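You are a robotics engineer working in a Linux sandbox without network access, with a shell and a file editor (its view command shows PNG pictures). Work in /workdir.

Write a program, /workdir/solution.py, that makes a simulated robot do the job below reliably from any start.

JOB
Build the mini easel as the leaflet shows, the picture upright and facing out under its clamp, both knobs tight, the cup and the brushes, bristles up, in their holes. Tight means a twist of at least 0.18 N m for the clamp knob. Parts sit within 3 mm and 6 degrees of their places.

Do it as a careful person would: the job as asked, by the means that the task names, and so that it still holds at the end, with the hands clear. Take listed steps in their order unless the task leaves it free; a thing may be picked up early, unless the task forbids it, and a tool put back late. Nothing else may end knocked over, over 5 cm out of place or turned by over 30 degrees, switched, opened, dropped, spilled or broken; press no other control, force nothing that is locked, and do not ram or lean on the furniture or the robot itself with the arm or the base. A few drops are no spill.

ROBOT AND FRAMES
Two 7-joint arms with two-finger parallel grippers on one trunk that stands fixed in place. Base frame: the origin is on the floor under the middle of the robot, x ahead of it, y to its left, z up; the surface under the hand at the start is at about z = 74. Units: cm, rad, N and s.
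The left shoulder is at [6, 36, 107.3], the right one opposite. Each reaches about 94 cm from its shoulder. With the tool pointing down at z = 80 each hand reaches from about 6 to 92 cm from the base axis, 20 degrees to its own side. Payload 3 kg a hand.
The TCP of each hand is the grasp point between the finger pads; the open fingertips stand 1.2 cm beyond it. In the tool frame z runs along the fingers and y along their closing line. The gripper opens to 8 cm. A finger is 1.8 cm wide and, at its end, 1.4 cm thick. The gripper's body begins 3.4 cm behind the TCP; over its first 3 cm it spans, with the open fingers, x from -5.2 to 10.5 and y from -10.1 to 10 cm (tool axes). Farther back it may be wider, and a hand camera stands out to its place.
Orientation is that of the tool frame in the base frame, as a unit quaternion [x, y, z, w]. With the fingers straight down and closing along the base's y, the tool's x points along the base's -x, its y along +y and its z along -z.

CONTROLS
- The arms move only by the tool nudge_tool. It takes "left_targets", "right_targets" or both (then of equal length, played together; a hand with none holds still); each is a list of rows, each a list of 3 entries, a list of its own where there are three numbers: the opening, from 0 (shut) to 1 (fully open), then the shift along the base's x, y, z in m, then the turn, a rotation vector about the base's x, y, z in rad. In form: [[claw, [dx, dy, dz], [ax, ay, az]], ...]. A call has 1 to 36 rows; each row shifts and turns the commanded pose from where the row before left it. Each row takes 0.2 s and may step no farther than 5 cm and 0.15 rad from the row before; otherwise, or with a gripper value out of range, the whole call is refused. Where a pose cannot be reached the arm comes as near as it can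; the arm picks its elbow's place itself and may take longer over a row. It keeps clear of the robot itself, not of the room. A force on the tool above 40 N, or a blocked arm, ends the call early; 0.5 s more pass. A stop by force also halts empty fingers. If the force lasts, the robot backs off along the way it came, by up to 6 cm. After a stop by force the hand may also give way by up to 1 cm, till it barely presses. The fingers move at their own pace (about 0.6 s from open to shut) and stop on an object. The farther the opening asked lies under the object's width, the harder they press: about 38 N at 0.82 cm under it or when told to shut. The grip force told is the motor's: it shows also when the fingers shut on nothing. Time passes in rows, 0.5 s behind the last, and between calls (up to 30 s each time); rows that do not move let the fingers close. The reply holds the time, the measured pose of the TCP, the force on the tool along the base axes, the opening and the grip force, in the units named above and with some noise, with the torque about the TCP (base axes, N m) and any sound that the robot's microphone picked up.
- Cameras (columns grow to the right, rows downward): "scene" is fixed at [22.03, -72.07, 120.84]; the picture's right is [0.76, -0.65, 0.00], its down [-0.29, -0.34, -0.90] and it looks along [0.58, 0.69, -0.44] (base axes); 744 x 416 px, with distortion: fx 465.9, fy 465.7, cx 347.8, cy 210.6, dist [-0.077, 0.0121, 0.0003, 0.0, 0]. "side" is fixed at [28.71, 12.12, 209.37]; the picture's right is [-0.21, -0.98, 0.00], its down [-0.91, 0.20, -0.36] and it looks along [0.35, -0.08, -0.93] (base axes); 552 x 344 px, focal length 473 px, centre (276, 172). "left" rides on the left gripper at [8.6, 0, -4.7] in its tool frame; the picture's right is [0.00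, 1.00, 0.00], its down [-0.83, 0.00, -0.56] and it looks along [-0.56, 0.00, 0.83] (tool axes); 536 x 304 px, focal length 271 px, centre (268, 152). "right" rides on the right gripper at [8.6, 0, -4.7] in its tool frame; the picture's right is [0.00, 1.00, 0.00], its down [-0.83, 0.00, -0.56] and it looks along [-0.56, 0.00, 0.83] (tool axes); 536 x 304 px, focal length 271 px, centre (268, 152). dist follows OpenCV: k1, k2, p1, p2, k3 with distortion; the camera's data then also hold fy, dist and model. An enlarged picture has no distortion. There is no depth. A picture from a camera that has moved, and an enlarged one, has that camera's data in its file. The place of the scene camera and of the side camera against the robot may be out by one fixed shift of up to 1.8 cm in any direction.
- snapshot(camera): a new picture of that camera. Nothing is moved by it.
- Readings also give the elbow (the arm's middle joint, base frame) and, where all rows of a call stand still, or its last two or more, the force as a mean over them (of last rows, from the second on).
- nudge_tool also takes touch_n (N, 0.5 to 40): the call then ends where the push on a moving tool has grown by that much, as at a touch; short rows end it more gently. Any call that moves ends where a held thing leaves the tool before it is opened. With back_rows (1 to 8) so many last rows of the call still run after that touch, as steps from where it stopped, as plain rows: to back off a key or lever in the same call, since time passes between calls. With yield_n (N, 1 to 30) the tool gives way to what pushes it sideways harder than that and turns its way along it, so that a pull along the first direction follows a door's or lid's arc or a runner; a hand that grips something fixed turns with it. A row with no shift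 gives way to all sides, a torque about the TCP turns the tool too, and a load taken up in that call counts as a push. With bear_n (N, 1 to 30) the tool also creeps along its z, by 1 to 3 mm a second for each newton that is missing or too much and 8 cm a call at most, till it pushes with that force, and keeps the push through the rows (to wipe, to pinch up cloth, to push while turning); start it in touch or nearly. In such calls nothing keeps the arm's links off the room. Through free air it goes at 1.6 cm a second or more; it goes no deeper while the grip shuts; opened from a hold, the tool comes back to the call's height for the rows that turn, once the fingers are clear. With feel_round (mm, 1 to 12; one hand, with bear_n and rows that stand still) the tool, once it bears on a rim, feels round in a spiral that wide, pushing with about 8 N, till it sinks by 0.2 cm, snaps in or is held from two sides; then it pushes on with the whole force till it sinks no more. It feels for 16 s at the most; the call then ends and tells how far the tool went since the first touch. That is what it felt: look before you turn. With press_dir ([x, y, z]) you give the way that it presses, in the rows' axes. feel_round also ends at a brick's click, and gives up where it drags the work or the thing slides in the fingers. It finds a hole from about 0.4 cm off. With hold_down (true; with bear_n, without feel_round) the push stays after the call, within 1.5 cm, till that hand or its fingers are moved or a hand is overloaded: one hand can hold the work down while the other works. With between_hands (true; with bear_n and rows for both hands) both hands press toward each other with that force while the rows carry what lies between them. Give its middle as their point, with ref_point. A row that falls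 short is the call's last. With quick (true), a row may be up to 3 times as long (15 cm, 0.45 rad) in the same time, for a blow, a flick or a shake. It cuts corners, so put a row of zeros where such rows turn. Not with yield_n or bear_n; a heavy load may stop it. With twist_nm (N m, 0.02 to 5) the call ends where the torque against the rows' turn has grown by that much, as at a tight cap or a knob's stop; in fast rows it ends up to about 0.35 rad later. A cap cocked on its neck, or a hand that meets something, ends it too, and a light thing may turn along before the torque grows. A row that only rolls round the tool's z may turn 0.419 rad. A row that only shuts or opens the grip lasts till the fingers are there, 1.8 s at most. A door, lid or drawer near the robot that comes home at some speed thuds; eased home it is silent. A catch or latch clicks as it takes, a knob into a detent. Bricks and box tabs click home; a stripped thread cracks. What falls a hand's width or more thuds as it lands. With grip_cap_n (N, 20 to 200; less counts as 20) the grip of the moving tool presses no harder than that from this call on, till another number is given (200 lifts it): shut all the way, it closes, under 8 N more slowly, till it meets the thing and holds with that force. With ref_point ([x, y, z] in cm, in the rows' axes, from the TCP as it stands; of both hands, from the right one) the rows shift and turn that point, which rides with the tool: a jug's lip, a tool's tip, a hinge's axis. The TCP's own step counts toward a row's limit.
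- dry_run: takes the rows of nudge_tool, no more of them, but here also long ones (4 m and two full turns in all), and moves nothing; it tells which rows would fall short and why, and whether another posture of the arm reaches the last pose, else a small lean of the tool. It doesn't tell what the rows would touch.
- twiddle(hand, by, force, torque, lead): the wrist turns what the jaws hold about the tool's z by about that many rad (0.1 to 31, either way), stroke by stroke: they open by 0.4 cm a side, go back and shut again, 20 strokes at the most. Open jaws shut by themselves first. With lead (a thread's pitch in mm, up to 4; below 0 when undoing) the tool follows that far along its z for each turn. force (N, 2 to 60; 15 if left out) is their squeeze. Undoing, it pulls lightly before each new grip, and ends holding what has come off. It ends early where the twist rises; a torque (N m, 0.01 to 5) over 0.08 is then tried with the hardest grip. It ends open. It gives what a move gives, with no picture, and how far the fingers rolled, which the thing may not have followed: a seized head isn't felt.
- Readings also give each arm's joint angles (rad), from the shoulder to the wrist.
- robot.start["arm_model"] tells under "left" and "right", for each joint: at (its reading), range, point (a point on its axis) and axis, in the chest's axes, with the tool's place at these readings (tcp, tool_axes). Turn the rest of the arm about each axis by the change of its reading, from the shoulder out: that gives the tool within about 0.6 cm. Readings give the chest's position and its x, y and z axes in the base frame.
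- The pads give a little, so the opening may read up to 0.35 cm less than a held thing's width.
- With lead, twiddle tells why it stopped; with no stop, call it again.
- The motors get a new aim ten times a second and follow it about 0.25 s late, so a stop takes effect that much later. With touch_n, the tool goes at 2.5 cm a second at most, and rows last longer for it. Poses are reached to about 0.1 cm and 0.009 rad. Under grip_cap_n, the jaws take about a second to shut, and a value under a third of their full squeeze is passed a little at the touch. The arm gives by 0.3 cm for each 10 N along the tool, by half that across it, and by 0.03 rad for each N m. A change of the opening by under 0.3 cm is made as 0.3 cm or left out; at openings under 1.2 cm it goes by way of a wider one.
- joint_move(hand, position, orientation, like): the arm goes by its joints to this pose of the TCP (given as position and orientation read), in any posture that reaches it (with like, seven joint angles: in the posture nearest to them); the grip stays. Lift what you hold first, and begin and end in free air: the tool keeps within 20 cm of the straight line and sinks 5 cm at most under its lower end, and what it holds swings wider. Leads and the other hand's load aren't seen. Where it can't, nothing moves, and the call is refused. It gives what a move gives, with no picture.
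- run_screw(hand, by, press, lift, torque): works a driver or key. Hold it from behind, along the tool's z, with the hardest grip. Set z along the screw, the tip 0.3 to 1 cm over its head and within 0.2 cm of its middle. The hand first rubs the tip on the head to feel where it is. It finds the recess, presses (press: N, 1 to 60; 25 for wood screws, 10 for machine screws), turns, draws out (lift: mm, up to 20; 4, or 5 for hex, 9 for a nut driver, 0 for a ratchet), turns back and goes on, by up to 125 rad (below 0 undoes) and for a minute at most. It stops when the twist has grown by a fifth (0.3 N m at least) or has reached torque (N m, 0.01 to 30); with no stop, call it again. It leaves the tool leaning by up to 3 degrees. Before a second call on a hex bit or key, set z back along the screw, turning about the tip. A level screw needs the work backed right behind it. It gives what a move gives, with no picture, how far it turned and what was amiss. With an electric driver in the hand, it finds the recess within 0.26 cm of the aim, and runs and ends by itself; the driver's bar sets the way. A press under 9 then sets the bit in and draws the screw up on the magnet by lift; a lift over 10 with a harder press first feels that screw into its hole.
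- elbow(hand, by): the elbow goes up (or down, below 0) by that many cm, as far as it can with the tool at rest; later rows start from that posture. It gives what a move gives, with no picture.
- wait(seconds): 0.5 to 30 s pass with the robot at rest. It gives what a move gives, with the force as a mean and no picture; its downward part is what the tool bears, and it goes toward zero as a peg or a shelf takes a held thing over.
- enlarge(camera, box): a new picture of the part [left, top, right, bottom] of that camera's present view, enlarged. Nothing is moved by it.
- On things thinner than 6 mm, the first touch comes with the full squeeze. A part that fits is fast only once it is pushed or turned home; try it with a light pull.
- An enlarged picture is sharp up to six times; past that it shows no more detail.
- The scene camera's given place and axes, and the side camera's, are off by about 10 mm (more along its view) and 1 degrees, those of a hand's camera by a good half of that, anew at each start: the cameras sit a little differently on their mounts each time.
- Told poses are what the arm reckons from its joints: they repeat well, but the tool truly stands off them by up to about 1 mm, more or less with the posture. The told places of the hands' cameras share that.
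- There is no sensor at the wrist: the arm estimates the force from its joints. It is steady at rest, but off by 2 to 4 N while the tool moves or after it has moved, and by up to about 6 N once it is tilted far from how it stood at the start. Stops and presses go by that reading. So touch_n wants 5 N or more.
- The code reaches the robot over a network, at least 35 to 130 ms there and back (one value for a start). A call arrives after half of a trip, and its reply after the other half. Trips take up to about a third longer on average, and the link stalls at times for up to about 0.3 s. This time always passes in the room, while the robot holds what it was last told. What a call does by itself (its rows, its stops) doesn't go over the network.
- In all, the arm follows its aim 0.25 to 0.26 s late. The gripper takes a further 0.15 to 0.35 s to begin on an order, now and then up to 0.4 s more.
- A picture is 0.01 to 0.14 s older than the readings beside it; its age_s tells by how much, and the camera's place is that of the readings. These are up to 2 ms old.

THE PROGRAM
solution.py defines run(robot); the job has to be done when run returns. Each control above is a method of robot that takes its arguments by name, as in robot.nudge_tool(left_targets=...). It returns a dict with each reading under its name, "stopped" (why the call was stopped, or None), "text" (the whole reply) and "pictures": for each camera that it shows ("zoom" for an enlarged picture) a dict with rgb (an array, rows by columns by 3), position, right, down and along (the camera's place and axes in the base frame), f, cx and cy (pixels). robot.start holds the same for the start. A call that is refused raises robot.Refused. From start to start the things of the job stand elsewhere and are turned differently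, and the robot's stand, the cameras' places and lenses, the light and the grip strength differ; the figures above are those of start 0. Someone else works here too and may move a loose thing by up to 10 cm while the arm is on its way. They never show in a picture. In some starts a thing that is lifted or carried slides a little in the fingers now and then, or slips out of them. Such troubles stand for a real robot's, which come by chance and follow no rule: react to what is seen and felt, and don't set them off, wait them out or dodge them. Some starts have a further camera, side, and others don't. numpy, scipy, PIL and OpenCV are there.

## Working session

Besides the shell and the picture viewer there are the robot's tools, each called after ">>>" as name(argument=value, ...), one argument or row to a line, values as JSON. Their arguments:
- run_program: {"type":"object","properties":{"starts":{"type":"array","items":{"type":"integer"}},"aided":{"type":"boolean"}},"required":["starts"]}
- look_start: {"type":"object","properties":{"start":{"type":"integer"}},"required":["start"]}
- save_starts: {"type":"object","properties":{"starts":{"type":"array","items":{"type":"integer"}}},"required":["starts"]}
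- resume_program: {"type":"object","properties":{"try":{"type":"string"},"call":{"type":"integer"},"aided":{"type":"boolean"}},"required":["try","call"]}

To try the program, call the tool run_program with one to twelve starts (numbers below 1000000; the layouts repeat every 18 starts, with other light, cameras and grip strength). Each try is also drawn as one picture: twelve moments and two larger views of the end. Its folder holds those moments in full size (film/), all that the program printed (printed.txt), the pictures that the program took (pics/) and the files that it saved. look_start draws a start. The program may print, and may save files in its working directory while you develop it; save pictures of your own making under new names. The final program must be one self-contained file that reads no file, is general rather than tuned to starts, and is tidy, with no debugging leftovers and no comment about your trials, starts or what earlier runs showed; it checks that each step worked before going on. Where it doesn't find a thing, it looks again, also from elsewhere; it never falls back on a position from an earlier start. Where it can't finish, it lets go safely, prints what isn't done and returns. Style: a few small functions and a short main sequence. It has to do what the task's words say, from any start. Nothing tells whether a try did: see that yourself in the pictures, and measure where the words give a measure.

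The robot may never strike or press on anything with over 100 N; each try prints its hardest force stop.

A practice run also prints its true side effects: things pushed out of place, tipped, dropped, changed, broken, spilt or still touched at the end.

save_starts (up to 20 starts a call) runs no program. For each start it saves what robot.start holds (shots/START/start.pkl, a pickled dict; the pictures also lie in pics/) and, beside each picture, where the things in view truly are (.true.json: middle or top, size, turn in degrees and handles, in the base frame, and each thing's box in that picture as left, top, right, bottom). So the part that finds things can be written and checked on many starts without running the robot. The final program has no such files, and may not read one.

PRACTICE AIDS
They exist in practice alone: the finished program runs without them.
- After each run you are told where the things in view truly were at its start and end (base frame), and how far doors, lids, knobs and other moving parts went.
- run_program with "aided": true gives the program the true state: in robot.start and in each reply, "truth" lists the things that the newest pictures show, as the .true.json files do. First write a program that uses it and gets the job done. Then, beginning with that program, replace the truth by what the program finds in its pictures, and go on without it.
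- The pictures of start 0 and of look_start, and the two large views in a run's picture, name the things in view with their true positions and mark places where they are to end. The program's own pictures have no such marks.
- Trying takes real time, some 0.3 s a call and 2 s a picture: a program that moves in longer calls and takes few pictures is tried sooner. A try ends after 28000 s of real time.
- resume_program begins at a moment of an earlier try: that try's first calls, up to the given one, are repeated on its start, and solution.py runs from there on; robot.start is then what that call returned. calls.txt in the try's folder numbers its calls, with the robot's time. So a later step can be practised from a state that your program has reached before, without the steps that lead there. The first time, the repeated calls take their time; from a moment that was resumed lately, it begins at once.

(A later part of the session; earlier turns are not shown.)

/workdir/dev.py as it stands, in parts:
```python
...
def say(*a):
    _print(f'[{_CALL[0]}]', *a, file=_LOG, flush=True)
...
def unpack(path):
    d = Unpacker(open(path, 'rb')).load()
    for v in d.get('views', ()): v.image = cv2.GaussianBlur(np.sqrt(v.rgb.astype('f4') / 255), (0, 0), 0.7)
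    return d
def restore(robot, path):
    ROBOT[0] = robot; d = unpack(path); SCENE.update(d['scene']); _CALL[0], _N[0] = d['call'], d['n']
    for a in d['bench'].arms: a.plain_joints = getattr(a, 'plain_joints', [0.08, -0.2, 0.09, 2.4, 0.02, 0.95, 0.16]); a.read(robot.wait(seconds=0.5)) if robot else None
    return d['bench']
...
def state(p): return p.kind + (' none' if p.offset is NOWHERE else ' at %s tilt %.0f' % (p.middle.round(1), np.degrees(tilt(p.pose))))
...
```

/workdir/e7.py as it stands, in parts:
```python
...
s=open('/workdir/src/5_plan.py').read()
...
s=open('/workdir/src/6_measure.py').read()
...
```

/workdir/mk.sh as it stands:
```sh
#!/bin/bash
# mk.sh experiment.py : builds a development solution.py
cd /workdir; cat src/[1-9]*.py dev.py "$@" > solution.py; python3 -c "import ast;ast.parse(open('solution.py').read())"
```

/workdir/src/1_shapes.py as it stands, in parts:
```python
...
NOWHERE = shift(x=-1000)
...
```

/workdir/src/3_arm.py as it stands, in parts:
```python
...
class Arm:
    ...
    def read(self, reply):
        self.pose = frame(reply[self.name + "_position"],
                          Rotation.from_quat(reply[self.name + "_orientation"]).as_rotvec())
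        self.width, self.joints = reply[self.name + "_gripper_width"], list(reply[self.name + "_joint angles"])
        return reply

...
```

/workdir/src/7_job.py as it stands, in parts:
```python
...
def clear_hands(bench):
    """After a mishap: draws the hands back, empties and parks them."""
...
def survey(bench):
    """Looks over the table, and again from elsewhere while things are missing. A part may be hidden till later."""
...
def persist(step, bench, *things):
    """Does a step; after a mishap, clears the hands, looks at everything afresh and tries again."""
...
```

```bash
cd /workdir && cat src/4_find.py src/6_measure.py
```

```text
# ---------------------------------------------------------------- finding things

# Colours as log(red / green), log(blue / green) and log(green), less those of the table top.
PALETTE = [("table", 0, 0, 0), ("table", 0, 0, -0.45), ("red", 0.95, 0.1, -1.1), ("blue", -0.1, 0.65, -0.95),
           ("wood", 0.4, -0.17, 0.2), ("wood", 0.53, -0.3, 0), ("wood", 0.57, -0.38, -0.45),
           ("dark", 0.42, -0.02, -0.35), ("dark", 0.54, -0.11, -0.6), ("dark", 0.42, -0.15, -1.25),
           ("black", 0.21, 0.15, -0.6), ("black", 0.22, 0.1, -1.2), ("white", 0.21, 0.12, 0.4), ("white", 0.2, 0.06, 0)]
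# What each thing shows from above: patches as colour, middle, and half length and width (or a radius).
PATCHES = dict(
    base=[("wood", (0, 0, 2.2), (10, 8.75))],
    rack=[("black", (0, 0, 2.4), (10, 3.5)), ("wood", (-7.5, 0, 13), (0.8,)), ("wood", (-2, 0, 13), (0.8,))],
    stand=[("black", (0, -2.2, 1.2), (6, 1.3)), ("white", (0, 0, 11.2), (7.5, 0.8))],
    leaflet=[("white", (0, 2.5, 0.3), (21, 2.5)), ("white", (0, 6, 11), (20, 2)), ("table", (0, -1.2, 0), (21, 1.2)),
             ("table", (-22.5, 0, 0), (1.2, 2)), ("table", (22.5, 0, 0), (1.2, 2))],
    ledge=[("wood", (0, 0, 1.2), (8.5, 2.6))],
    clamp=[("dark", (0, 0, 1.2), (8.5, 2.55))],
    rail=[("wood", (0, 0, 1.2), (8.5, 1.2))],
    cup=[("red", (0, 0, 2.4), (2.0,))],
    spacer=[("dark", (0, 0, 1.2), (1.5, 1.5))],
    knob=[("black", (0, 0, 1.2), (1.4,))])
COLOURS = dict({kind: patches[0][0] for kind, patches in PATCHES.items()}, post="wood", canvas="white", brush="blue")
FACES = frame(turn=pi / 2 * np.array([(0, 0, 0), (2, 0, 0), (1, 0, 0), (-1, 0, 0), (0, 1, 0), (0, -1, 0)]))
TURNS = dict(base=4, ledge=2, clamp=2, spacer=3)    # ways round that only the edges tell apart
CELL = 0.4
GRID = np.stack(np.meshgrid(np.arange(16, 120, CELL), np.arange(-72, 72, CELL), indexing="ij"), -1)


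def tones(view):
    red, green, blue = np.log(cv2.GaussianBlur(view.rgb.astype("f4"), (0, 0), 0.8) + 4).transpose(2, 0, 1)
    return np.dstack([red - green, blue - green, green])


def table_tone(views):
    """The colour of the green top in one camera's pictures."""
    seen = np.vstack([tones(view)[::4, ::4].reshape(-1, 3) for view in views])
    greenness = -seen[:, 0] - seen[:, 1]
    return np.median(seen[greenness > np.percentile(greenness, 65)], axis=0)


def mean_under(layer, stencil):
    return cv2.filter2D(layer, -1, stencil / stencil.sum())


class Survey:
    """Several views of the table, sorted by colour and laid over each other at any height."""

    def __init__(self, bench, views):
        self.bench, self.views, self.labels, self.open = bench, views, [], []
        for view in views:
            tone = tones(view) - table_tone([v for v in views if v.arm is view.arm])
            self.labels.append(np.argmin([norm((tone - entry[1:]) * (1, 1, 0.25), axis=2) for entry in PALETTE], 0))
            self.open.append(1 - covered(view, [(view.fingers, view.tool)]))
        self.green = self.layer("table", 0)[0]
        _, areas, sizes, _ = cv2.connectedComponentsWithStats((self.green > 0.5).astype("u1"))
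        rim = cv2.convexHull(np.argwhere(areas == 1 + sizes[1:, 4].argmax())[:, ::-1].astype("i4"))
        self.top = cv2.erode(cv2.fillConvexPoly(np.zeros_like(self.green), rim, 1), np.ones((7, 7)))

    def blank(self, parts):
        """From now on, leaves out the pixels that these parts cover."""
        self.open = [mask * (1 - covered(view, outlines(parts))) for view, mask in zip(self.views, self.open)]

    def vote(self, images, points):
        """Given an image for each view, their mean at the places where these points show."""
        total, count = 0, 0.3
        for view, image, mask in zip(self.views, images, self.open):
            pixels = view.pixels(apply(inv(view.camera), points)).astype("f4")
            total += cv2.remap(image * mask, pixels, None, cv2.INTER_LINEAR)
            count += cv2.remap(mask, pixels, None, cv2.INTER_LINEAR)
        return total / count

    def showing(self, colour):
        return [np.array([entry[0] == colour for entry in PALETTE], "f4")[label] for label in self.labels]

    def layer(self, colour, height):
        """For each cell at this height, the share of the views that show the colour, and anything but table."""
        points = np.dstack([GRID, np.full(GRID.shape[:2], self.bench.table + height)])
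        return self.vote(self.showing(colour), points), self.vote([1 - bare for bare in self.showing("table")], points)

    def matches(self, kind):
        """The best poses for a thing's patches to show their colour, with bare table around it. A holder may be empty by now."""
        patches = PATCHES[kind][:1 if self.bench.begun and kind != "leaflet" else None]
        layers = [self.layer(colour, middle[2]) for colour, middle, _ in patches]
        span = int(max(norm(middle[:2]) + norm(half) for _, middle, half in patches) / CELL) + 5
        offsets = np.moveaxis(np.mgrid[-span:span + 1, -span:span + 1, :1], 0, -1)[:, :, 0] * CELL
        best, best_yaw = np.zeros((2, *GRID.shape[:2]), "f4")
        for yaw in np.linspace(-pi, pi, 4 * (span // 2), endpoint=False):
            local = [(abs(apply(turned(z=-yaw), offsets) - middle)[..., :2], half) for _, middle, half in patches]
            outside = [(at - half).max(2) if len(half) == 2 else norm(at, axis=2) - half for at, half in local]
            shown = [mean_under(layer[0] * self.top, cells < 0) for layer, cells in zip(layers, outside)]
            score = np.prod(np.maximum(shown, 0), axis=0) ** (1 / len(shown))
            score -= 0.8 * (kind != "leaflet") * mean_under(layers[0][1], abs(outside[0] - 1.2) < 0.6)
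            best_yaw[score > best] = yaw
            best = np.maximum(best, score)
        peaks = np.argwhere((best > max(0.25, 0.75 * best.max())) & (best == cv2.dilate(best, np.ones((9, 9)))))
        found = [(best[i, j], frame((*GRID[i, j], self.bench.table), (0, 0, best_yaw[i, j]))) for i, j in peaks]
        return sorted(found, key=lambda entry: -entry[0])[:3]

    def refine(self, part, pose, reach, around):
        """Fits a part's edges in each of its three best views; gives the best pose and the mean match."""
        points = apply(pose, part.shape.skin[::4])
        views = sorted(self.views, key=lambda v: norm((v.camera - pose)[:3, 3]) - 60 * v.shows(points, around).mean())
        fits = [fit(part.shape, pose, [view], FLAT, reach, frame(points.mean(0)), around) for view in views[:3]]
        return max(fits, key=lambda entry: entry[1].sum())[0], np.concatenate([match for _, match in fits]).mean()

    def locate(self, part, around):
        """Puts an upright part where its colours and edges are, if there is such a place."""
        turns = np.linspace(0, 2 * pi, TURNS.get(part.kind, 1), endpoint=False)
        fits = [(*self.refine(part, pose @ turned(z=turn), 3.0 if part.kind == "leaflet" else 1.0, around), score)
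                for score, pose in self.matches(part.kind) for turn in turns]
        pose, match, score = max(fits, key=lambda entry: entry[1] + entry[2], default=(NOWHERE, 0, 0))
        part.put(pose if match > 0.4 else NOWHERE)

    def evidence(self, part):
        """Images that speak for a part where its colour shows, the more if unexplained, and against it on bare table."""
        alike = outlines(other for other in self.bench.others(part)
                         if COLOURS[other.kind] == COLOURS[part.kind] or other.kind == "leaflet")
        return [0.1 + shown * (0.9 - 0.5 * covered(view, alike)) - 2 * bare
                for view, shown, bare in zip(self.views, self.showing(COLOURS[part.kind]), self.showing("table"))]

    def support(self, images, points):
        """How much the evidence speaks for these points; little under the table."""
        return self.vote(images, points) - 3 * np.maximum(0, self.bench.table - points[..., 2])

    def cloud(self, images, part, ruled_out):
        """Points, on the table or on known things, that mark the likeliest place for a lost part."""
        bench, dice, count, radius = self.bench, self.bench.dice, 30000, np.ptp(part.shape.bounds, axis=1).max() / 2
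        skins = np.vstack([part.skin for part in bench.parts if part.offset is not NOWHERE])
        points = np.stack([np.c_[dice.choice(GRID[bench.bare > 0], count), bench.table + dice.uniform(0.3, 3, count)],
                           dice.choice(skins, count) + dice.normal(0, 1.5, (count, 3))])
        strength = (self.support(images, points) - np.maximum(0, norm(points - part.last[:3, 3], axis=2) - 40) / 50
                    - 3 * (norm(points[:, :, None] - ruled_out, axis=3).min(2) < 2 + radius))
        best = np.argsort(-strength, axis=None)[:400]
        points, weight = points.reshape(-1, 3)[best], np.exp(10 * strength.ravel()[best])
        together = norm(points[:, None] - points, axis=2) < 1 + radius
        weight *= together[np.argmax(together @ weight)]
        return dice.choice(points, (count, 6), p=weight / weight.sum()).mean(1)

    def guesses(self, part, ruled_out):
        """Different poses of a lost part, on any face, at the place where the views speak most for it."""
        dice, images = self.bench.dice, self.evidence(part)
        core = dice.permutation(part.shape.core - part.shape.middle)[:48]
        count = len(cloud := self.cloud(images, part, ruled_out))
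        poses = (frame(cloud, dice.normal(0, 0.3, (count, 3)) * dice.integers(2, size=(count, 1)))
                 @ frame(turn=dice.uniform(-pi, pi, (count, 1)) * (0, 0, 1)) @ dice.choice(FACES, count)
                 @ frame(dice.choice(core, count) * dice.random((count, 1)) ** 3))
        poses = poses[np.argsort(-self.support(images, apply_each(poses, core)).clip(0).mean(1))[:300]]
        scores = np.full(300, -9.0)
        for step in np.r_[0, np.geomspace(1.2, 0.2, 80)]:
            at, turn = dice.normal(0, step, (2, 300, 3)) * (dice.random((2, 300, 3)) < 0.35)
            others = poses @ frame(at, 0.1 * turn)
            new = self.support(images, apply_each(others, core)).mean(1)
            poses[new > scores], scores = others[new > scores], np.maximum(new, scores)
        return distinct(part, poses[np.argsort(-scores)] @ frame(-part.shape.middle))


def distinct(part, poses):
    """Those of the poses near the first that look different from all before them."""
    found, points = [], part.shape.skin[::5]
    for pose in poses:
        alike = apply_each(pose @ twins(part), points)
        near = norm(apply(pose, part.shape.middle) - apply(poses[0], part.shape.middle)) < 5
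        if near and all(norm(alike - apply(other, points), axis=2).max(1).min() > 0.9 for other in found):
            found.append(pose)
    return found[:30]


def covered(view, things):
    mask = np.zeros(view.rgb.shape[:2], "f4")
    for shape, pose in things:
        for corners in shape.corners:
            seen = apply(inv(view.camera) @ pose, corners)
            if seen[:, 2].min() > 1:
                rim = cv2.convexHull(view.pixels(seen).round().astype("i4"))
                cv2.polylines(cv2.fillConvexPoly(mask, rim, 1), [rim], True, 1, 4)
    return mask


def shifted_holder(holder):
    """The pose of a holder that was sought anew: it has not been turned round, and if it is hidden it has not moved."""
    if holder.offset is NOWHERE:
        return holder.last
    return holder.pose @ turned(z=pi * (holder.kind != "leaflet" and gap(holder.pose, holder.last)[1] > pi / 2))


def blooms(views, canvas):
    """How much strong colour the upper part of the canvas's front shows: a posy does, its stems or a back don't."""
    points = apply(canvas, list(product(np.linspace(-6, 6, 25), [-0.85], np.linspace(6, 9.5, 8))))
    shares = [0]
    for view in views:
        if view.shows(points, [(SHAPES["canvas"], canvas)]).mean() > 0.9:
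            tone = view.sample(tones(view), view.pixels(apply(inv(view.camera), points))[None])[0, :, :2]
            shares.append(np.mean(norm(tone - np.median(tone, axis=0), axis=1) > 0.3))
    return max(shares)


def hollow(views, cup):
    """How much the views speak for the cup's mouth being at this end: it is dark within a bright rim."""
    rings = apply(cup, [np.c_[polygon(24, radius), np.full(24, 4.8)] for radius in (1.3, 1.8, 1.9, 2.0)])
    reds = [view.sample(view.image, view.pixels(apply(inv(view.camera), rings)))[..., 0]
            for view in views if view.shows(rings[0], [(SHAPES["cup"], cup)]).all()]
    return sum(np.median(red[1:].max(0) / red[0]) - 1.1 for red in reds)


def right_way_round(part, pose, views):
    """Of the poses with the same outline, the one that the part's looks speak for."""
    looks = dict(canvas=blooms, cup=hollow).get(part.kind, lambda *_: 0)
    flips = frame(part.shape.middle, pi * np.eye(4, 3, -1)) @ frame(-part.shape.middle)
    return max(pose @ flips, key=lambda flipped: looks(views, flipped))


# ---------------------------------------------------------------- the bench

# The leaflet's order, with each part's seat on the base.
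SEATS = [("base", np.eye(4)), *(("post", RISER @ shift(x)) for x in POST_X[::-1]),
         *(("spacer", RISER @ shift(x, 0, 3.6)) for x in POST_X), ("ledge", RISER @ shift(0, -LEDGE_HOLES, 5.8)),
         ("canvas", RISER @ shift(0, -1.75, 7.0)), ("clamp", RISER @ shift(0, -CLAMP_HOLES, 17.5)),
         ("rail", RISER @ shift(0, 0, POST_WOOD)), *(("knob", RISER @ shift(x, 0, 21.9)) for x in POST_X),
         ("cup", CUP_HOLE @ shift(z=-1.95)), *(("brush", hole @ shift(z=-1.95)) for hole in BRUSH_HOLES)]
LOOKOUTS = (36, 40, -0.4), (56, 44, -0.2), (74, 36, -0.15), (69, 9, -0.15), (52, 4, -0.3), (36, 12, -0.4)


class Bench:
    """The table, the things on it and the two arms."""

    def __init__(self, robot):
        self.table, self.wall, self.bare = 74.0, 92.0, None
        self.dice = np.random.default_rng(0)
        self.job = [Part(kind, seat=seat) for kind, seat in SEATS]
        self.fixtures = rack, stand, _ = [Part(kind) for kind in ("rack", "stand", "leaflet")]
        self.parts, self.base = self.job + self.fixtures, self.job[0]
        for part, x in zip(self.all("post") + self.all("brush"), (-7.5, -2, 3, 7.5)):
            part.put(rack.pose @ shift(x, 0, 0.4), rack)
        self.all("canvas")[0].put(stand.pose @ shift(z=0.6), stand)
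        self.arms = [Arm(robot, name, self) for name in ("left", "right")]
        self.busy, self.begun = self.arms[0], False

    @property
    def missing(self):
        return [part for kind in COLOURS for part in self.all(kind) if part.offset is NOWHERE and kind != "leaflet"]

    def all(self, kind):
        return [part for part in self.parts if part.kind == kind]

    def others(self, *parts):
        return [part for part in self.parts if part not in parts]

    def use(self, arm):
        """Only one arm is over the table at a time, unless the other holds something out to it."""
        if self.busy is not arm and not self.busy.load:
            self.busy.park()
        self.busy = arm

    def look_around(self, stray=0.0):
        views = []
        for arm in (self.busy, self.busy.partner):
            self.use(arm)
            for x, y, lean in LOOKOUTS + stray * self.dice.uniform(-1, 1, (len(LOOKOUTS), 3)) * (4, 6, 0.1):
                with suppress(Trouble):
                    arm.travel(tool_at((x, y * arm.side, self.table + 38), 0, lean))
                    views.append(arm.look())
        return views

    def find_all(self, views):
        """Checks that each loose thing is where it was, and seeks those that are not and cannot have fallen.

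        A base that has moved may lie askew on something: its place is only noted for a closer look.
        """
        survey = Survey(self, views)
        loose = [part for kind in COLOURS for part in self.all(kind) if part.holder is None]
        for part in loose:
            pose, match = survey.refine(part, part.pose, 1.0, outlines(self.others(part)))
            part.put(pose if match > 0.6 else NOWHERE)
        for part in loose:
            if part.offset is NOWHERE and not (self.begun and part in self.job[1:]):
                survey.blank(self.parts)
                survey.locate(part, outlines(self.others(part)))
                if self.begun:
                    part.put(NOWHERE if part is self.base else shifted_holder(part))
        if not self.begun:
            survey.blank(self.parts)
            clutter = cv2.morphologyEx(1.0 * (survey.layer("table", 0)[1] > 0.6), cv2.MORPH_OPEN, np.ones((3, 3)))
            self.bare = cv2.distanceTransform((survey.top > clutter).astype("u1"), cv2.DIST_L2, 5) * CELL
            self.wall = GRID[survey.top > 0, 0].max()


# ---------------------------------------------------------------- measuring

WOBBLE = (0.02, 0.02, 0.03, 0.02, 0.02, 0.02)       # freedom of a post in its socket
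RATTLE = (0.3, 0.3, 0.03, 0.015, 0.015, 0.05)       # and of a part in the rack or the stand
CREEP = (0.2, 0.2, 0.15, 0, 0, 0.012)               # and of the base between two looks
LOOSE = (0.4, 0.4, 0.4, 0.05, 0.05, 0.05)           # and of a part that has fallen or is held out
GIVE = (0.2, 0.1, 0.15, 0.004, 0.015, 0.006)        # and of one between the pads
SWAY = (0.2, 0.2, 0.04, 0.005, 0.004, 0.03)         # and of the rail on the loose posts
ASPECTS = ((21, 0, 0), (36, 0, -0.45), (36, 1.5, 0), (22, 1.5, -0.45), (30, 2.0, 0), (30, -0.7, -0.2), (22, 0.7, 0),
           (34, 0, 0), (30, 1.5, -0.45), (32, 0.7, -0.2), (32, -0.7, 0.25), (32, 0.9, 0.3), (32, 0, 0.3))


def measure(arm, part, views, play=FLAT, reach=0.6, pivot=None, need=0.5, rivals=()):
    """Fits a part to the views, from where it is thought to be and from the rival poses; more widely if need be."""
    around, fits = outlines(arm.bench.others(part) + [arm.partner.hand]), []
    for scope in (1, 2.5):
        fits += [fit(part.shape, pose, views, np.multiply(play, scope), reach * scope, pivot, around)
                 for pose in (part.pose, *rivals)]
        pose, match = max(fits, key=lambda entry: (entry[1] - 0.3).sum() + 2 * (entry is fits[0]))
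        if match.mean() > 0.7:
            break
    if match.sum() < need * (len(match) + 10):
        raise Trouble(f"the {part.kind} is not where it was expected")
    part.put(pose, part.holder)


def vantages(arm, point, aspects):
    """For these distances, yaws and leans, the tool poses that look at a point and have room."""
    tools = np.array([arm.vantage(point, *aspect) for aspect in aspects])
    return tools[(arm.room(tools, arm.bench.parts, arm.width) > 2) & (arm.skeleton(tools).ease > 0.3)]


def tour(arm, point):
    return vantages(arm, point, [(far, arm.bearing(point) / 2 - arm.side * yaw, lean) for far, yaw, lean in ASPECTS])[:6]


def views_around(arm, points):
    arm.bench.use(arm)
    views = []
    for tool in tour(arm, points.mean(0)):
        with suppress(Trouble):
            arm.travel(tool)
            views.append(arm.look(points, 2.5))
    return views


def calibrate(arm, parts):
    """Finds how the camera sits on its hand by looking from several sides at the handiest of these parts."""
    part = max(parts, key=lambda part: len(tour(arm, part.middle)) + 1.5 * arm.bench.dice.random())
    views = views_around(arm, part.skin)
    pose, mount, around = part.pose, arm.mount, outlines(arm.bench.others(part))
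    for reach in (3.5, 1.2, 0.4):
        pose, match = fit(part.shape, pose, views, (1, 1, 0.1, 0, 0, 0.1), reach, None, around, calibrate=True)
    if match.mean() < 0.6 or len(views) < 2:
        arm.mount = mount
        raise Trouble(f"the views of the {part.kind} do not agree")
    part.put(shift(z=arm.bench.table - pose[2, 3]) @ pose)


def plainest(bench, part, pose):
    """Of the poses that look like this one, the one that is most nearly upright and level."""
    pose = min(pose @ twins(part), key=tilt)
    level = frame((*pose[:2, 3], bench.table), (0, 0, heading(pose)))
    if tilt(pose) < 0.3 and abs(apply(pose, part.shape.skin) - apply(level, part.shape.skin))[:, 2].max() < 0.3:
        return level
    if HOLDS[part.kind].symmetry > 4 and 0.3 < tilt(pose) < pi - 0.3:
        return pose @ turned(z=np.arctan2(pose[2, 1], pose[2, 0]))
    return pose


def look_alikes(part, pose):
    """Poses that fill nearly the same room: turned over or end for end, and slid lengthwise."""
    size, middle = np.ptp(part.shape.bounds, axis=1), part.shape.middle
    slides = np.outer((0, -1, 1, -2, 2), size == size.max()) if size.max() > 10 else [(0, 0, 0)]
    turns = [face @ turned(z=turn) for face in FACES for turn in (0, pi) if norm(abs(face[:3, :3]) @ size - size) < 2.5]
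    return distinct(part, [pose @ frame(middle + slide) @ turn @ frame(-middle) for slide in slides for turn in turns])


def identify(bench, part, guesses, views):
    """Puts a lost part at the pose near these guesses whose edges show best, if they show well enough.

    It cannot lie inside other things, though upright it may stand in or around those of another kind.
    """
    around, fits = outlines(bench.others(part)), []
    for _ in range(3):
        for guess in guesses:
            pose, match = fit(part.shape, guess, views, np.multiply(LOOSE, 3), 1.0, guess @ frame(part.shape.middle), around)
            solid = [other for other in bench.others(part) if other.kind == part.kind or tilt(pose) > 0.3]
            fits.append((pose, match * (1 - 2 * buried(part, pose, solid))))
        pose, match = max(fits, key=lambda entry: (entry[1] - 0.3).sum())
        guesses = look_alikes(part, pose)
    if match.sum() > 0.52 * (len(match) + 0.1 * len(part.shape.edge) * len(views)):
        part.put(plainest(bench, part, right_way_round(part, pose, views)))


def inspect(bench, part, guesses):
    """Looks from close by at the place where a lost part may be."""
    middle = apply(guesses[0], part.shape.middle)
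    arm = max(bench.arms, key=lambda arm: len(tour(arm, middle)) + bench.dice.random())
    identify(bench, part, guesses, views_around(arm, apply(guesses[0], part.shape.skin)))


def hunt(bench, part, views):
    """Seeks a lost part where it was, came from or belongs if its colour shows there, then in other likely places."""
    survey, ruled_out = Survey(bench, views), [NOWHERE[:3, 3]]
    for pose in (part.last, part.home[0], bench.base.pose @ part.seat):
        if part.offset is NOWHERE and survey.support(survey.evidence(part), apply(pose, part.shape.core)[None]).mean() > 0.25:
            inspect(bench, part, [pose])
    while part.offset is NOWHERE and len(ruled_out) < 4:
        guesses = survey.guesses(part, ruled_out)
        inspect(bench, part, guesses)
        ruled_out.append(apply(guesses[0], part.shape.middle))


def standing_posts(bench):
    return sorted((post for post in bench.all("post") if post.holder is bench.base), key=lambda post: post.offset[0, 3])


def on_posts(part):
    return part.kind not in ("base", "post", "cup", "brush")


def bearers(bench, part):
    """What a part goes on, the base or one or two posts, each with the points of it that matter."""
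    if not on_posts(part):
        return {bench.base: apply(bench.base.pose, bench.base.shape.edge[::12])}
    heights = (21.9, 22.2, POST_TIP) if part.kind == "knob" else (15, 17, 19, 21, 22, POST_TIP)
    return {post: apply(post.pose, [(0, 0, z) for z in heights])
            for post in standing_posts(bench) if abs(post.offset - part.seat)[0, 3] < 9}


def follow_rail(arm, reach):
    """Measures the rail and leans each post so that it goes through its hole."""
    rail = arm.bench.all("rail")[0]
    measure(arm, rail, [arm.look(rail.skin)], SWAY, reach)
    for post in standing_posts(arm.bench):
        x, y, z = min(apply(inv(post.pose) @ rail.pose, [(x, 0, 0) for x in POST_X]), key=norm)
        post.put(post.pose @ turned(-y / z, x / z) @ shift(z=z - POST_WOOD), post.holder)


def sight(arm, part, reach):
    """Measures what a part goes on: the base, and how the posts lean in their sockets."""
    base = arm.bench.base
    with suppress(Trouble if on_posts(part) else ()):
        measure(arm, base, [arm.look(base.skin)], CREEP, reach, need=0.4)
    if part.kind == "knob":
        follow_rail(arm, reach)
        reach = 0.1
    for post, points in bearers(arm.bench, part).items():
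        if post is not base:
            measure(arm, post, [arm.look(points)], WOBBLE, reach, post.pose @ shift(z=1.0), 0.25)


def seat_of(bench, part):
    """Where a part goes, on the base or along the posts as they stand."""
    if not on_posts(part):
        return bench.base.pose @ part.seat
    x, y, z = (inv(RISER) @ part.seat)[:3, 3]
    left, right = (apply(post.pose, [(0, 0, 0), (0, 0, POST_WOOD)]) for post in standing_posts(bench))
    foot, top = left + (right - left) * (x - POST_X[0]) / np.ptp(POST_X)
    up = unit(top - foot)
    back = unit(np.cross(up, right[1] - left[1]))
    return np.vstack([np.c_[np.cross(back, up), back, up, foot], (0, 0, 0, 1)]) @ shift(0, y, z)


def nearby(arm, tool, merit):
    """Of the poses with room around and above a tool pose, the one with the most merit."""
    tools = np.array([shift(*step) @ tool for step in product(range(-12, 13, 4), range(-12, 13, 4), (0, 4, 8))])
    roomy = arm.room(tools, arm.bench.others(arm.load), arm.width, arm.load) > 1.2
    return max([tool, *tools[roomy]], key=lambda near: merit(near) - 0.02 * gap(near, tool)[0])


def clutter_behind(arm, tool):
    """The share of the load that the camera would see against other things than the bare table."""
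    camera, bench = tool @ arm.mount, arm.bench
    rays = apply(tool @ arm.load.offset, arm.load.shape.skin[::3]) - camera[:3, 3]
    ground = camera[:3, 3] + rays * (bench.table - camera[2, 3]) / np.minimum(rays[:, 2:], -0.1)
    return hidden(ground, camera, outlines(bench.others(arm.load)), 0.8).mean()


def slid(part):
    """The poses to which a held part may have slid between the pads."""
    closing = part.holder.pose[:3, 1]
    down = unit(closing * closing[2] - (0, 0, 1))
    return [frame(drop * down) @ part.pose for drop in np.arange(0.6, 3.1, 0.6)]


def grasp_of(arm):
    """Measures how the load sits between the pads, where it may have slid; gives the tool's pose in its frame."""
    part = arm.load
    arm.travel(nearby(arm, arm.aim, lambda tool: -2 * clutter_behind(arm, tool)))
    views = [arm.look(points, 0.8) for points in (part.skin, part.skin[part.shape.skin[:, 2] < 2])]
    measure(arm, part, views, GIVE, 0.4, arm.pose, 0.3, slid(part))
    return inv(part.offset)


def sits_as_measured(arm):
    """Whether the load has stayed in place between the pads, as far as a look against any background tells."""
    part, measured = arm.load, arm.load.offset
    with suppress(Trouble):
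        measure(arm, part, [arm.look(part.skin, 0.8)], GIVE, 0.4, arm.pose, 0.3, slid(part))
        seen, part.offset = part.offset, measured
        return gap(seen, measured)[0] < 0.4
    return False


def seated(arm, part):
    """Looks at a part from the front, and if need be from other sides; tells whether it is down in its seat."""
    bench, placed = arm.bench, part.pose
    middle, front = part.skin.mean(0), heading(bench.base.pose) + pi / 2
    for tool in vantages(arm, middle, [(30, front + yaw, lean) for lean in (0.35, 0) for yaw in (0, 0.6, -0.6)])[:3]:
        arm.travel(tool)
        with suppress(Trouble):
            measure(arm, part, [arm.look(part.skin)], (0.2, 0.1, 0.3, 0.02, 0.03, 0.02), 0.5)
            if abs(inv(placed) @ part.pose)[2, 3] < 0.35:
                return True
        part.put(placed, part.holder)
    return False
```

```bash
cd /workdir && cat src/1_shapes.py src/2_vision.py
```

```text
"""Builds the mini easel with two arms and their hand cameras.

Lengths are in cm, poses are 4 x 4 matrices in the robot's base frame. Every part has an
edge model that is fitted to the pictures: on the table, in the fingers and in its seat.
"""
from collections import namedtuple
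from contextlib import suppress
from functools import cache
from itertools import islice, product

import cv2
import numpy as np
from numpy import pi
from numpy.linalg import inv, norm
from scipy.ndimage import map_coordinates
from scipy.spatial.transform import Rotation


class Trouble(Exception):
    """A step did not work."""


# ---------------------------------------------------------------- frames

def frame(at=(0, 0, 0), turn=(0, 0, 0)):
    """A pose from a place and a rotation vector, or many from rows of them."""
    pose = np.tile(np.eye(4), (*np.broadcast(at, turn).shape[:-1], 1, 1))
    pose[..., :3, :3] = Rotation.from_rotvec(turn).as_matrix()
    pose[..., :3, 3] = at
    return pose


def shift(x=0.0, y=0.0, z=0.0):
    return frame((x, y, z))


def turned(x=0.0, y=0.0, z=0.0):
    return frame(turn=(x, y, z))


def apply(pose, points):
    return np.asarray(points, float) @ pose[:3, :3].T + pose[:3, 3]


def apply_each(poses, points):
    return points @ poses[:, :3, :3].swapaxes(1, 2) + poses[:, None, :3, 3]


def turn_of(pose):
    return Rotation.from_matrix(pose[:3, :3]).as_rotvec()


def unit(vectors):
    return vectors / (norm(vectors, axis=-1, keepdims=True) + 1e-12)


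def dot(a, b):
    return (a * b).sum(-1, keepdims=True)


def heading(pose):
    return np.arctan2(pose[1, 0], pose[0, 0])


def tilt(pose):
    return np.arccos(np.clip(pose[2, 2], -1, 1))


def wrap(angle):
    return (angle + pi) % (2 * pi) - pi


def gap(a, b):
    """Distance and angle between two poses."""
    return norm(a[:3, 3] - b[:3, 3]), norm(turn_of(inv(a) @ b))


def box_distance(local, box):
    box = np.array(box, "f4")
    return np.sqrt(sum(np.maximum(abs(local[..., i] - box[i].mean()) - np.ptp(box[i]) / 2, 0) ** 2
                       for i in range(3)).min(-1))


DOWN = np.diag([-1.0, 1.0, -1.0, 1.0])


def tool_at(point, yaw=0.0, lean=0.0):
    """Fingers down at a point; a positive lean swings their tips away from the camera."""
    return frame(point, (0, 0, yaw)) @ turned(y=-lean) @ DOWN


# ---------------------------------------------------------------- the parts

class Shape:
    """Points on a part's edges (for the pictures), its convex solids, and points on its skin."""

    def __init__(self, spacing=0.25):
        self.spacing = spacing
        self.edge, self.way, self.skin = np.zeros((3, 0, 3))
        self.solids, self.corners, self.tubes = [], [], []

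    def line(self, a, b):
        a, b = np.asarray(a, float), np.asarray(b, float)
        count = int(np.clip(norm(b - a) / self.spacing, 2, 36))
        self.edge = np.vstack([self.edge, np.linspace(a, b, count + 2)[1:-1]])
        self.way = np.vstack([self.way, np.tile((b - a) / norm(b - a), (count, 1))])

    def loop(self, corners):
        for a, b in zip(corners, np.roll(corners, -1, 0)):
            self.line(a, b)
        return self

    def square(self, middle, width, pose=np.eye(4)):
        return self.loop(apply(pose, np.c_[polygon(4, width / 2 ** 0.5, pi / 4), np.zeros(4)] + middle))

    def ring(self, middle, radius):
        spokes = np.pad(polygon(int(np.clip(50 * radius, 16, 48)), 1.0), ((0, 0), (0, 1)))
        self.edge = np.vstack([self.edge, middle + radius * spokes])
        self.way = np.vstack([self.way, np.cross([0, 0, 1], spokes)])
        return self

    def prism(self, outline, z, pose=np.eye(4), edges="low top side"):
        low, top = (apply(pose, np.c_[outline, np.full(len(outline), h)]) for h in z)
        for name, corners in (("low", low), ("top", top)):
            if name in edges:
                self.loop(corners)
        if "side" in edges:
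            for a, b in zip(low, top):
                self.line(a, b)
        up, after = pose[:3, 2], np.roll(low, -1, 0)
        out = np.cross(after - low, up)
        out /= norm(out, axis=1)[:, None]
        self.solids.append((np.vstack([out, up, -up]), np.r_[(out * low).sum(1), up @ top[0], -up @ low[0]]))
        self.corners.append(np.vstack([low, top]))
        rim = np.vstack([np.linspace(a, b, int(norm(b - a) / 1.5) + 1, endpoint=False) for a, b in zip(low, after)])
        levels = np.linspace(0, z[1] - z[0], int((z[1] - z[0]) / 1.5) + 2)
        lid = top.mean(0) + (rim[::3] - low.mean(0)) / 2
        self.skin = np.vstack([self.skin, lid] + [rim + h * up for h in levels])
        return self

    def box(self, x, y, z, pose=np.eye(4), edges="low top side"):
        return self.prism([(x[1], y[1]), (x[0], y[1]), (x[0], y[0]), (x[1], y[0])], z, pose, edges)

    def tube(self, radius, z):
        """A round piece; one that tapers has two radii."""
        self.tubes.append((np.resize(radius, 2), z))
        return self.prism(polygon(12, np.min(radius)), z, edges="")

    @property
    def bounds(self):
        return np.c_[self.skin.min(0), self.skin.max(0)]

    @property
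    def middle(self):
        return self.bounds.mean(1)

    @property
    def core(self):
        """Points a little under the skin."""
        return self.skin - np.clip(self.skin - self.middle, -0.3, 0.3)

    def holds(self, points):
        return np.any([(points @ normals.T < offsets).all(1) for normals, offsets in self.solids], axis=0)

    def outline(self, eye):
        """Edge points and their directions as seen from eye, with the flanks of round pieces."""
        points, ways = [self.edge], [self.way]
        for (radii, (low, top)), side in product(self.tubes, (1, -1)):
            level = radii[0] + (radii[1] - radii[0]) * (eye[2] - low) / (top - low)
            angle = np.arctan2(eye[1], eye[0]) + side * np.arccos(np.clip(level / (norm(eye[:2]) + 1e-9), -0.99, 0.99))
            a, b = np.c_[radii[:, None] * polygon(1, 1, angle), (low, top)]
            points.append(np.linspace(a, b, int((top - low) / self.spacing) + 2)[1:-1])
            ways.append(np.tile(unit(b - a), (len(points[-1]), 1)))
        return np.vstack(points), np.vstack(ways)

    def hides(self, points, eye, swell=-0.03):
        hidden = np.zeros(len(points), bool)
        for normals, offsets in self.solids:
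            slope = (eye - points) @ normals.T + 1e-12
            meets = (offsets + swell - points @ normals.T) / slope
            hidden |= np.where(slope < 0, meets, 0).max(1) < np.where(slope > 0, meets, 1).min(1)
        return hidden


def polygon(corners, radius, start=0.0):
    angles = start + np.arange(corners) * 2 * pi / corners
    return radius * np.c_[np.cos(angles), np.sin(angles)]


def both(half):
    return -half, half


# Each part's origin is the middle of its underside; x runs along it and y toward its back.
BLOCK = frame((0, 3.365, 5.11), (-np.radians(10), 0, 0))   # top of the base's leaning socket block
RISER = BLOCK @ shift(z=-3.6)                               # midway between the posts' feet
TRAY = 3.35
CUP_HOLE = shift(6.2, -5.96, TRAY)
BRUSH_HOLES = shift(-8.0, -5.96, TRAY), shift(-3.5, -5.96, TRAY)
POST_X = -6.0, 6.0
POST_WOOD, POST_TIP = 20.7, 22.62
LEDGE_HOLES, CLAMP_HOLES = 1.0, 0.85
# The gripper's body and camera in the tool frame.
HAND = [(both(2.0), both(10.2), (-6, -3.4)), (both(2.7), both(10.4), (-11, -6)), (both(4.6), both(10.2), (-15, -11)),
        ((-5.2, 0), both(1.6), (-8.6, -4.2)), ((7.3, 11.3), both(1.5), (-8.4, -4.0)), ((2, 9), both(0.6), (-10.2, -6.6))]


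def make_shapes():
    base = Shape(0.3).box(both(10), both(8.75), (0.3, 1.3))
    base.box(both(10), (-8.75, -3.27), (1.3, TRAY), edges="top side")
    base.box(both(8.5), both(1.7), (-3.5, 0), BLOCK, edges="top side").ring(CUP_HOLE[:3, 3], 2.06)
    ledge = Shape().box(both(8.5), both(2.6), (0, 1.2)).box(both(8.5), (-2.6, -2.02), (1.2, 1.88), edges="top side")
    clamp = Shape().box(both(8.5), both(2.55), (0.5, 1.7))
    for lip in ((-2.55, -2.05), (2.05, 2.55)):
        clamp.box(both(8.5), lip, (0, 0.5), edges="low side")
    rail = Shape().box(both(8.5), both(1.2), (0, 1.2))
    for x, hole in zip(POST_X, BRUSH_HOLES):
        base.square((x, 0, -0.02), 1.63, BLOCK).ring(hole[:3, 3], 0.63)
        ledge.square((x, LEDGE_HOLES, 1.18), 1.69).square((x, LEDGE_HOLES, 0.02), 1.8)
        clamp.square((x, CLAMP_HOLES, 1.68), 1.69).square((x, CLAMP_HOLES, 0.52), 1.8)
        rail.ring((x, 0, 1.2), 0.53).ring((x, 0, 0), 0.53)
    post = Shape(0.12).box(both(0.8), both(0.8), (0.2, 20.1), edges="low side").square((0, 0, POST_WOOD), 1.24)
    for x, y in product((-1, 1), repeat=2):
        post.line((0.8 * x, 0.8 * y, 20.1), (0.62 * x, 0.62 * y, POST_WOOD))
    post.box(both(0.6), both(0.6), (20.1, POST_WOOD), edges="").tube(0.29, (POST_WOOD, POST_TIP - 0.1))
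    post.ring((0, 0, POST_WOOD), 0.29).ring((0, 0, POST_TIP), 0.19)
    stand = Shape().box(both(6), both(3.5), (0, 0.6))
    for wall in ((-2.1, -0.9), (0.9, 2.1)):
        stand.box(both(6), wall, (0.6, 2.6), edges="top side")
    knob = Shape(0.15).prism(polygon(10, 1.4), (0.6, 1.9), edges="low top").tube(0.8, (0, 0.6))
    knob.ring((0, 0, 1.9), 0.33).ring((0, 0, 0), 0.33).ring((0, 0, 0), 0.8)
    brush = Shape(0.2).ring((0, 0, 0), 0.32).ring((0, 0, 9.55), 0.49).ring((0, 0, 11.3), 0.49)
    profile = np.array([(0.32, 0), (0.59, 0.3), (0.59, 8.6), (0.49, 9.55), (0.49, 11.3), (0.55, 12.15), (0.12, 13.6)])
    for ends in zip(profile, profile[1:]):
        brush.tube(*np.transpose(ends))
    hand = Shape().tube(4.7, (-26, -15)).box(both(0.95), both(4.5), (-3.4, 1.2))
    for box in HAND:
        hand.box(*box)
    return dict(
        base=base, ledge=ledge, clamp=clamp, rail=rail, post=post, stand=stand, knob=knob, brush=brush, hand=hand,
        spacer=Shape(0.15).box(both(1.5), both(1.5), (0, 2.2)).square((0, 0, 2.18), 1.8).square((0, 0, 0.02), 1.8),
        cup=Shape(0.15).tube(2.0, (0, 4.8)).ring((0, 0, 4.8), 2.0).ring((0, 0, 4.8), 1.79).ring((0, 0, 0.1), 2.0),
        canvas=Shape().box(both(7.5), both(0.8), (0, 11)),
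        rack=Shape(0.3).box(both(10), both(3.5), (0, 3)),
        leaflet=Shape(1.0).box(both(21), (0, 0.1), (0, 29.7), turned(x=-0.47)).box(both(21), (3, 20), (0, 1), edges=""))


SHAPES = make_shapes()
NOWHERE = shift(x=-1000)


class Part:
    """A thing on the table. It rides with its holder: another part, a hand or nothing."""

    def __init__(self, kind, pose=NOWHERE, seat=None):
        self.kind, self.shape, self.seat = kind, SHAPES[kind], seat
        self.holder, self.offset, self.last = None, pose, pose
        self.home = pose, None

    def put(self, pose, holder=None):
        """Notes where the part is now; one that is lost remembers where it last was."""
        if self.offset is not NOWHERE:
            self.last = self.pose
        self.holder, self.offset = holder, inv(holder.pose) @ pose if holder else pose

    @property
    def pose(self):
        return self.holder.pose @ self.offset if self.holder else self.offset

    @property
    def skin(self):
        return apply(self.pose, self.shape.skin)

    @property
    def middle(self):
        return apply(self.pose, self.shape.middle)

    @property
    def fallen(self):
        return tilt(self.pose) > 0.3

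    def distance(self, points):
        """How near these points come to the box around the part."""
        return box_distance(apply(inv(self.pose), points), self.shape.bounds)


# ---------------------------------------------------------------- fitting shapes to pictures

SHIFTS = np.array([step for step in product(range(-6, 7), repeat=2) if norm(step) <= 6]) / 6


def camera_pose(picture):
    axes = np.array([picture["right"], picture["down"], picture["along"]]).T
    return frame(picture["position"], Rotation.from_matrix(axes).as_rotvec())


def framed(camera, lens, points):
    focal, centre, size = lens
    seen = apply(inv(camera), points)
    pixels = focal * seen[:, :2] / np.maximum(seen[:, 2:], 1e-3) + centre
    return (seen[:, 2] > 1) & (pixels > 3).all(1) & (pixels < size - 4).all(1)


def outlines(parts):
    return [(part.shape, part.pose) for part in parts]


def hidden(points, camera, blockers, swell=-0.03):
    behind = np.zeros(len(points), bool)
    for shape, pose in blockers:
        behind |= shape.hides(apply(inv(pose), points), apply(inv(pose), camera[:3, 3]), swell)
    return behind


class View:
    """A picture of a hand's camera with the tool's pose at that moment."""

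    def __init__(self, arm, picture):
        self.arm, self.rgb, self.focal = arm, picture["rgb"], picture["f"]
        self.centre = np.array([picture["cx"], picture["cy"]]) - 0.5
        self.tool = camera_pose(picture) @ inv(arm.told_mount)
        self.tool[:3, 3] = arm.pose[:3, 3]
        self.fingers = finger_shape(arm.width)
        self.image = cv2.GaussianBlur(np.sqrt(self.rgb.astype("f4") / 255), (0, 0), 0.7)

    @property
    def camera(self):
        return self.tool @ self.arm.mount

    def pixels(self, seen):
        return self.focal * seen[..., :2] / np.maximum(seen[..., 2:], 1e-3) + self.centre

    def sample(self, image, pixels):
        pixels = pixels.astype("f4")
        return cv2.remap(image, pixels[..., 0], pixels[..., 1], cv2.INTER_LINEAR, borderMode=cv2.BORDER_REPLICATE)

    def shows(self, points, blockers=()):
        """Which of these points lie in the picture with nothing known in front of them."""
        free = framed(self.camera, (self.focal, self.centre, np.array(self.rgb.shape[1::-1])), points)
        free[free] = ~hidden(points[free], self.camera, [(self.fingers, self.tool), *blockers])
        return free

    def nearest_edges(self, pixels, normals, reach):
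        """Offset along each normal to a colour edge within reach, and that edge's strength.

        The points first vote for a common shift, so that they don't each take the edge next to theirs.
        """
        steps = np.arange(-np.ceil(reach) - 2, np.ceil(reach) + 2.1, 0.5)
        lines = pixels[:, None] + steps[:, None] * normals[:, None]
        along = normals[:, None, ::-1] * (1, -1)
        profile = sum(self.sample(self.image, lines + k * along) for k in (-2, 0, 2)) / 3
        slope, steps = norm(profile[:, 4:] - profile[:, :-4], axis=2), steps[3:-3]
        before, here, after = slope[:, :-2], slope[:, 1:-1], slope[:, 2:]
        rows, offsets = np.arange(len(pixels)), reach * SHIFTS @ normals.T
        support = cv2.dilate(np.sqrt(here), np.ones((1, 1 + 2 * int(reach / 5))))
        votes = support[rows, np.clip(2 * (offsets - steps[0]) + 0.5, 0, len(steps) - 1).astype(int)].sum(1)
        common = offsets[np.argmax(votes * (1 - 0.05 * norm(SHIFTS, axis=1)))]
        merit = np.sqrt(here) * np.exp(-2 * ((steps - common[:, None]) / reach) ** 2) * ((here >= after) & (here > before))
        best = rows, merit.argmax(1)
        fine = 0.25 * (before - after)[best] / np.minimum((before - 2 * here + after)[best], -1e-9)
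        return steps[best[1]] + np.clip(fine, -0.5, 0.5), here[best] * (merit[best] > 0)


def finger_shape(width):
    fingers = Shape()
    for y in ((width / 2 + 0.1, width / 2 + 2.1), (-width / 2 - 2.1, -width / 2 - 0.1)):
        fingers.box(both(1.1), y, (-3.4, 1.35), edges="")
    return fingers


def match_edges(view, shape, pose, reach, blockers):
    """For the visible edge points: place, the direction in space that the picture measures, miss and weight."""
    camera = view.camera
    points, ways = shape.outline(apply(inv(pose), camera[:3, 3]))
    points, ways = apply(pose, points), ways @ pose[:3, :3].T
    free = view.shows(points, [(shape, pose), *blockers])
    if free.sum() < 4:
        return None
    points, ways = points[free], ways[free]
    seen = apply(inv(camera), points)
    pixels = view.pixels(seen)
    along = view.pixels(apply(inv(camera), points + 0.01 * ways)) - pixels
    normals = along[:, ::-1] * (-1, 1) / (norm(along, axis=1)[:, None] + 1e-9)
    window = max(2.0, reach * view.focal / np.median(seen[:, 2]))
    miss, strength = view.nearest_edges(pixels, normals, window)
    slope = view.focal / seen[:, 2:] * np.c_[normals, -(normals * seen[:, :2]).sum(1) / seen[:, 2]]
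    unit = window / 3
    return points, slope @ camera[:3, :3].T / unit, miss / unit, np.clip((strength - 0.015) / 0.05, 0, 1)


def levers(points, slopes, pivot):
    """How the measured misses change when the points shift and turn with the pivot frame."""
    local = slopes @ pivot[:3, :3]
    return np.c_[local, np.cross(apply(inv(pivot), points), local)]


FLAT = (1, 1, 0, 0, 0, 0.3)                         # freedom of a part that lies on the table
MOUNT_PLAY = (1, 1, 1, 0.02, 0.02, 0.02)


def fit(shape, pose, views, play=FLAT, reach=0.6, pivot=None, blockers=(), calibrate=False):
    """Moves pose till the shape's edges lie on those in the views; gives it with the match of each edge point.

    play is the doubt in the three shifts and turns of the pivot frame. With calibrate, the
    camera's seat on its hand is fitted as well.
    """
    pivot = pose if pivot is None else pivot
    stiffness = 1 / (np.r_[play, np.multiply(MOUNT_PLAY, calibrate)] + 1e-6) ** 2
    total = np.zeros(12)
    for window in np.geomspace(reach, 0.06, 8):
        found = [(v, match_edges(v, shape, pose, window, blockers)) for v in views]
        found = [(np.c_[levers(*m[:2], pivot), -levers(*m[:2], v.camera)], m[2], m[3]) for v, m in found if m]
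        if not found:
            return pose, np.zeros(1)
        jacobian, miss, weight = (np.concatenate(column) for column in zip(*found))
        step = np.zeros(12)
        for _ in range(8):
            trust = 0.1 * weight / (1 + (miss - jacobian @ step) ** 2) ** 2
            step = np.linalg.solve(jacobian.T @ (jacobian * trust[:, None]) + np.diag(stiffness),
                                   jacobian.T @ (trust * miss) - stiffness * total)
        total += step
        moved = pivot @ frame(step[:3], step[3:6])
        pose, pivot = moved @ inv(pivot) @ pose, moved
        if calibrate:
            views[0].arm.mount = views[0].arm.mount @ frame(step[6:9], step[9:])
    return pose, weight * (abs(miss - jacobian @ step) < 2)
```

```bash
cd /workdir && ls runs/049_start70/*.pkl runs/049_start72/c*.pkl runs/048_start66/c*.pkl runs/049_start76/c*.pkl runs/048_start55/c*.pkl runs/052_start107/c*.pkl | tr '\n' ' ' ; cat brief.sh; cat > x21.py <<'E'
import os
STATES = {'049_start70/s5_713': 0, '049_start72/c591': 0, '048_start66/c411': 0, '049_start76/c871': 0, '048_start55/c548': 0, '052_start107/c698': 0}
@traced
def run(robot):
    b=restore(robot,'/workdir/runs/'+open('/workdir/which.txt').read().strip()+'.pkl')
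    for a in b.arms: a.aim=a.pose
    part=next(p for p in b.job[1:] if p.holder is not b.base)
    clear_hands(b)
    if part.offset is NOWHERE: survey(b)
    persist(install,b,part)
    say('DONE',state(part))
E
echo 048_start66/c411 > which.txt; ./mk.sh x21.py
```

```text
runs/048_start55/c339.pkl runs/048_start55/c487.pkl runs/048_start55/c548.pkl runs/048_start55/c609.pkl runs/048_start55/c670.pkl runs/048_start55/c731.pkl runs/048_start66/c265.pkl runs/048_start66/c350.pkl runs/048_start66/c411.pkl runs/048_start66/c472.pkl runs/048_start66/c533.pkl runs/048_start66/c594.pkl runs/049_start70/c120.pkl runs/049_start70/c363.pkl runs/049_start70/c540.pkl runs/049_start70/c652.pkl runs/049_start70/h181.pkl runs/049_start70/h424.pkl runs/049_start70/h601.pkl runs/049_start70/i208.pkl runs/049_start70/i451.pkl runs/049_start70/i628.pkl runs/049_start70/i652.pkl runs/049_start70/s0.pkl runs/049_start70/s1_279.pkl runs/049_start70/s2_316.pkl runs/049_start70/s3_350.pkl runs/049_start70/s3_451.pkl runs/049_start70/s4_486.pkl runs/049_start70/s5_524.pkl runs/049_start70/s5_652.pkl runs/049_start70/s5_713.pkl runs/049_start70/t107.pkl runs/049_start70/t208.pkl runs/049_start70/t279.pkl runs/049_start70/t316.pkl runs/049_start70/t350.pkl runs/049_start70/t451.pkl runs/049_start70/t486.pkl runs/049_start70/t524.pkl runs/049_start72/c199.pkl runs/049_start72/c476.pkl runs/049_start72/c591.pkl runs/049_start76/c163.pkl runs/049_start76/c359.pkl runs/049_start76/c567.pkl runs/049_start76/c759.pkl runs/049_start76/c871.pkl runs/052_start107/c1080.pkl runs/052_start107/c306.pkl runs/052_start107/c589.pkl runs/052_start107/c698.pkl runs/052_start107/c812.pkl runs/052_start107/c902.pkl runs/052_start107/c992.pkl #!/bin/bash
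# brief.sh runs/NNN_start* : the notable lines of each log
for d in "$@"; do echo "== $d: $(grep -c TAKE $d/log.txt) takes, $(tail -1 $d/calls.txt)"; python3 - $d/log.txt <<'PY'
import sys,re
last=''
for l in open(sys.argv[1]):
    l=re.sub(' +',' ',l.strip()); m=re.search(r'fit#\d+ (\w+) held.*moved \[ ?(\S+) (\S+) (\S+) (\S+) (\S+) (\S+?) ?\]',l)
    if 'TAKE' in l: last=l.split()[2]
    if m:
        v=[float(x) for x in m.groups()[1:]]
        if v[2]<-0.3 or max(map(abs,v[3:]))>3 or abs(v[0])>0.5: print('  slide',l.split()[0],l.split()[1],m.group(1),v)
    elif 'practice drop' in l or ('arm so far' in l and 'leant' not in l): pass
    elif any(k in l for k in ('PRINT','Trouble(','Error(','Refused(','False','DROP','INSPECT')) or (' > ' in l and 'twiddle' not in l and 'thud' not in l) or ('TAKE' in l and int(re.search(r'tilt (\d+)',l).group(1))>13): print(' ',l[:230])
PY
done 2>&1 | head -${N:-70}
```

```bash
cd /workdir && cat > x21.py <<'E'
STATES = ['049_start70/s5_713', '049_start72/c591', '048_start66/c411', '049_start76/c871', '048_start55/c548', '052_start107/c698']
@traced
def run(robot):
    paths=['/workdir/runs/%s.pkl'%s for s in STATES]
    b=restore(robot,min(paths,key=lambda p:sum(norm(np.subtract(a.joints,robot.start[a.name+'_joint angles'])) for a in unpack(p)['bench'].arms)))
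    for a in b.arms: a.aim=a.pose
    part=next(p for p in b.job[1:] if p.holder is not b.base)
    clear_hands(b)
    if part.offset is NOWHERE: survey(b)
    persist(install,b,part)
    say('DONE',state(part))
E
rm which.txt; ./mk.sh x21.py
```

```text
(no output)
```

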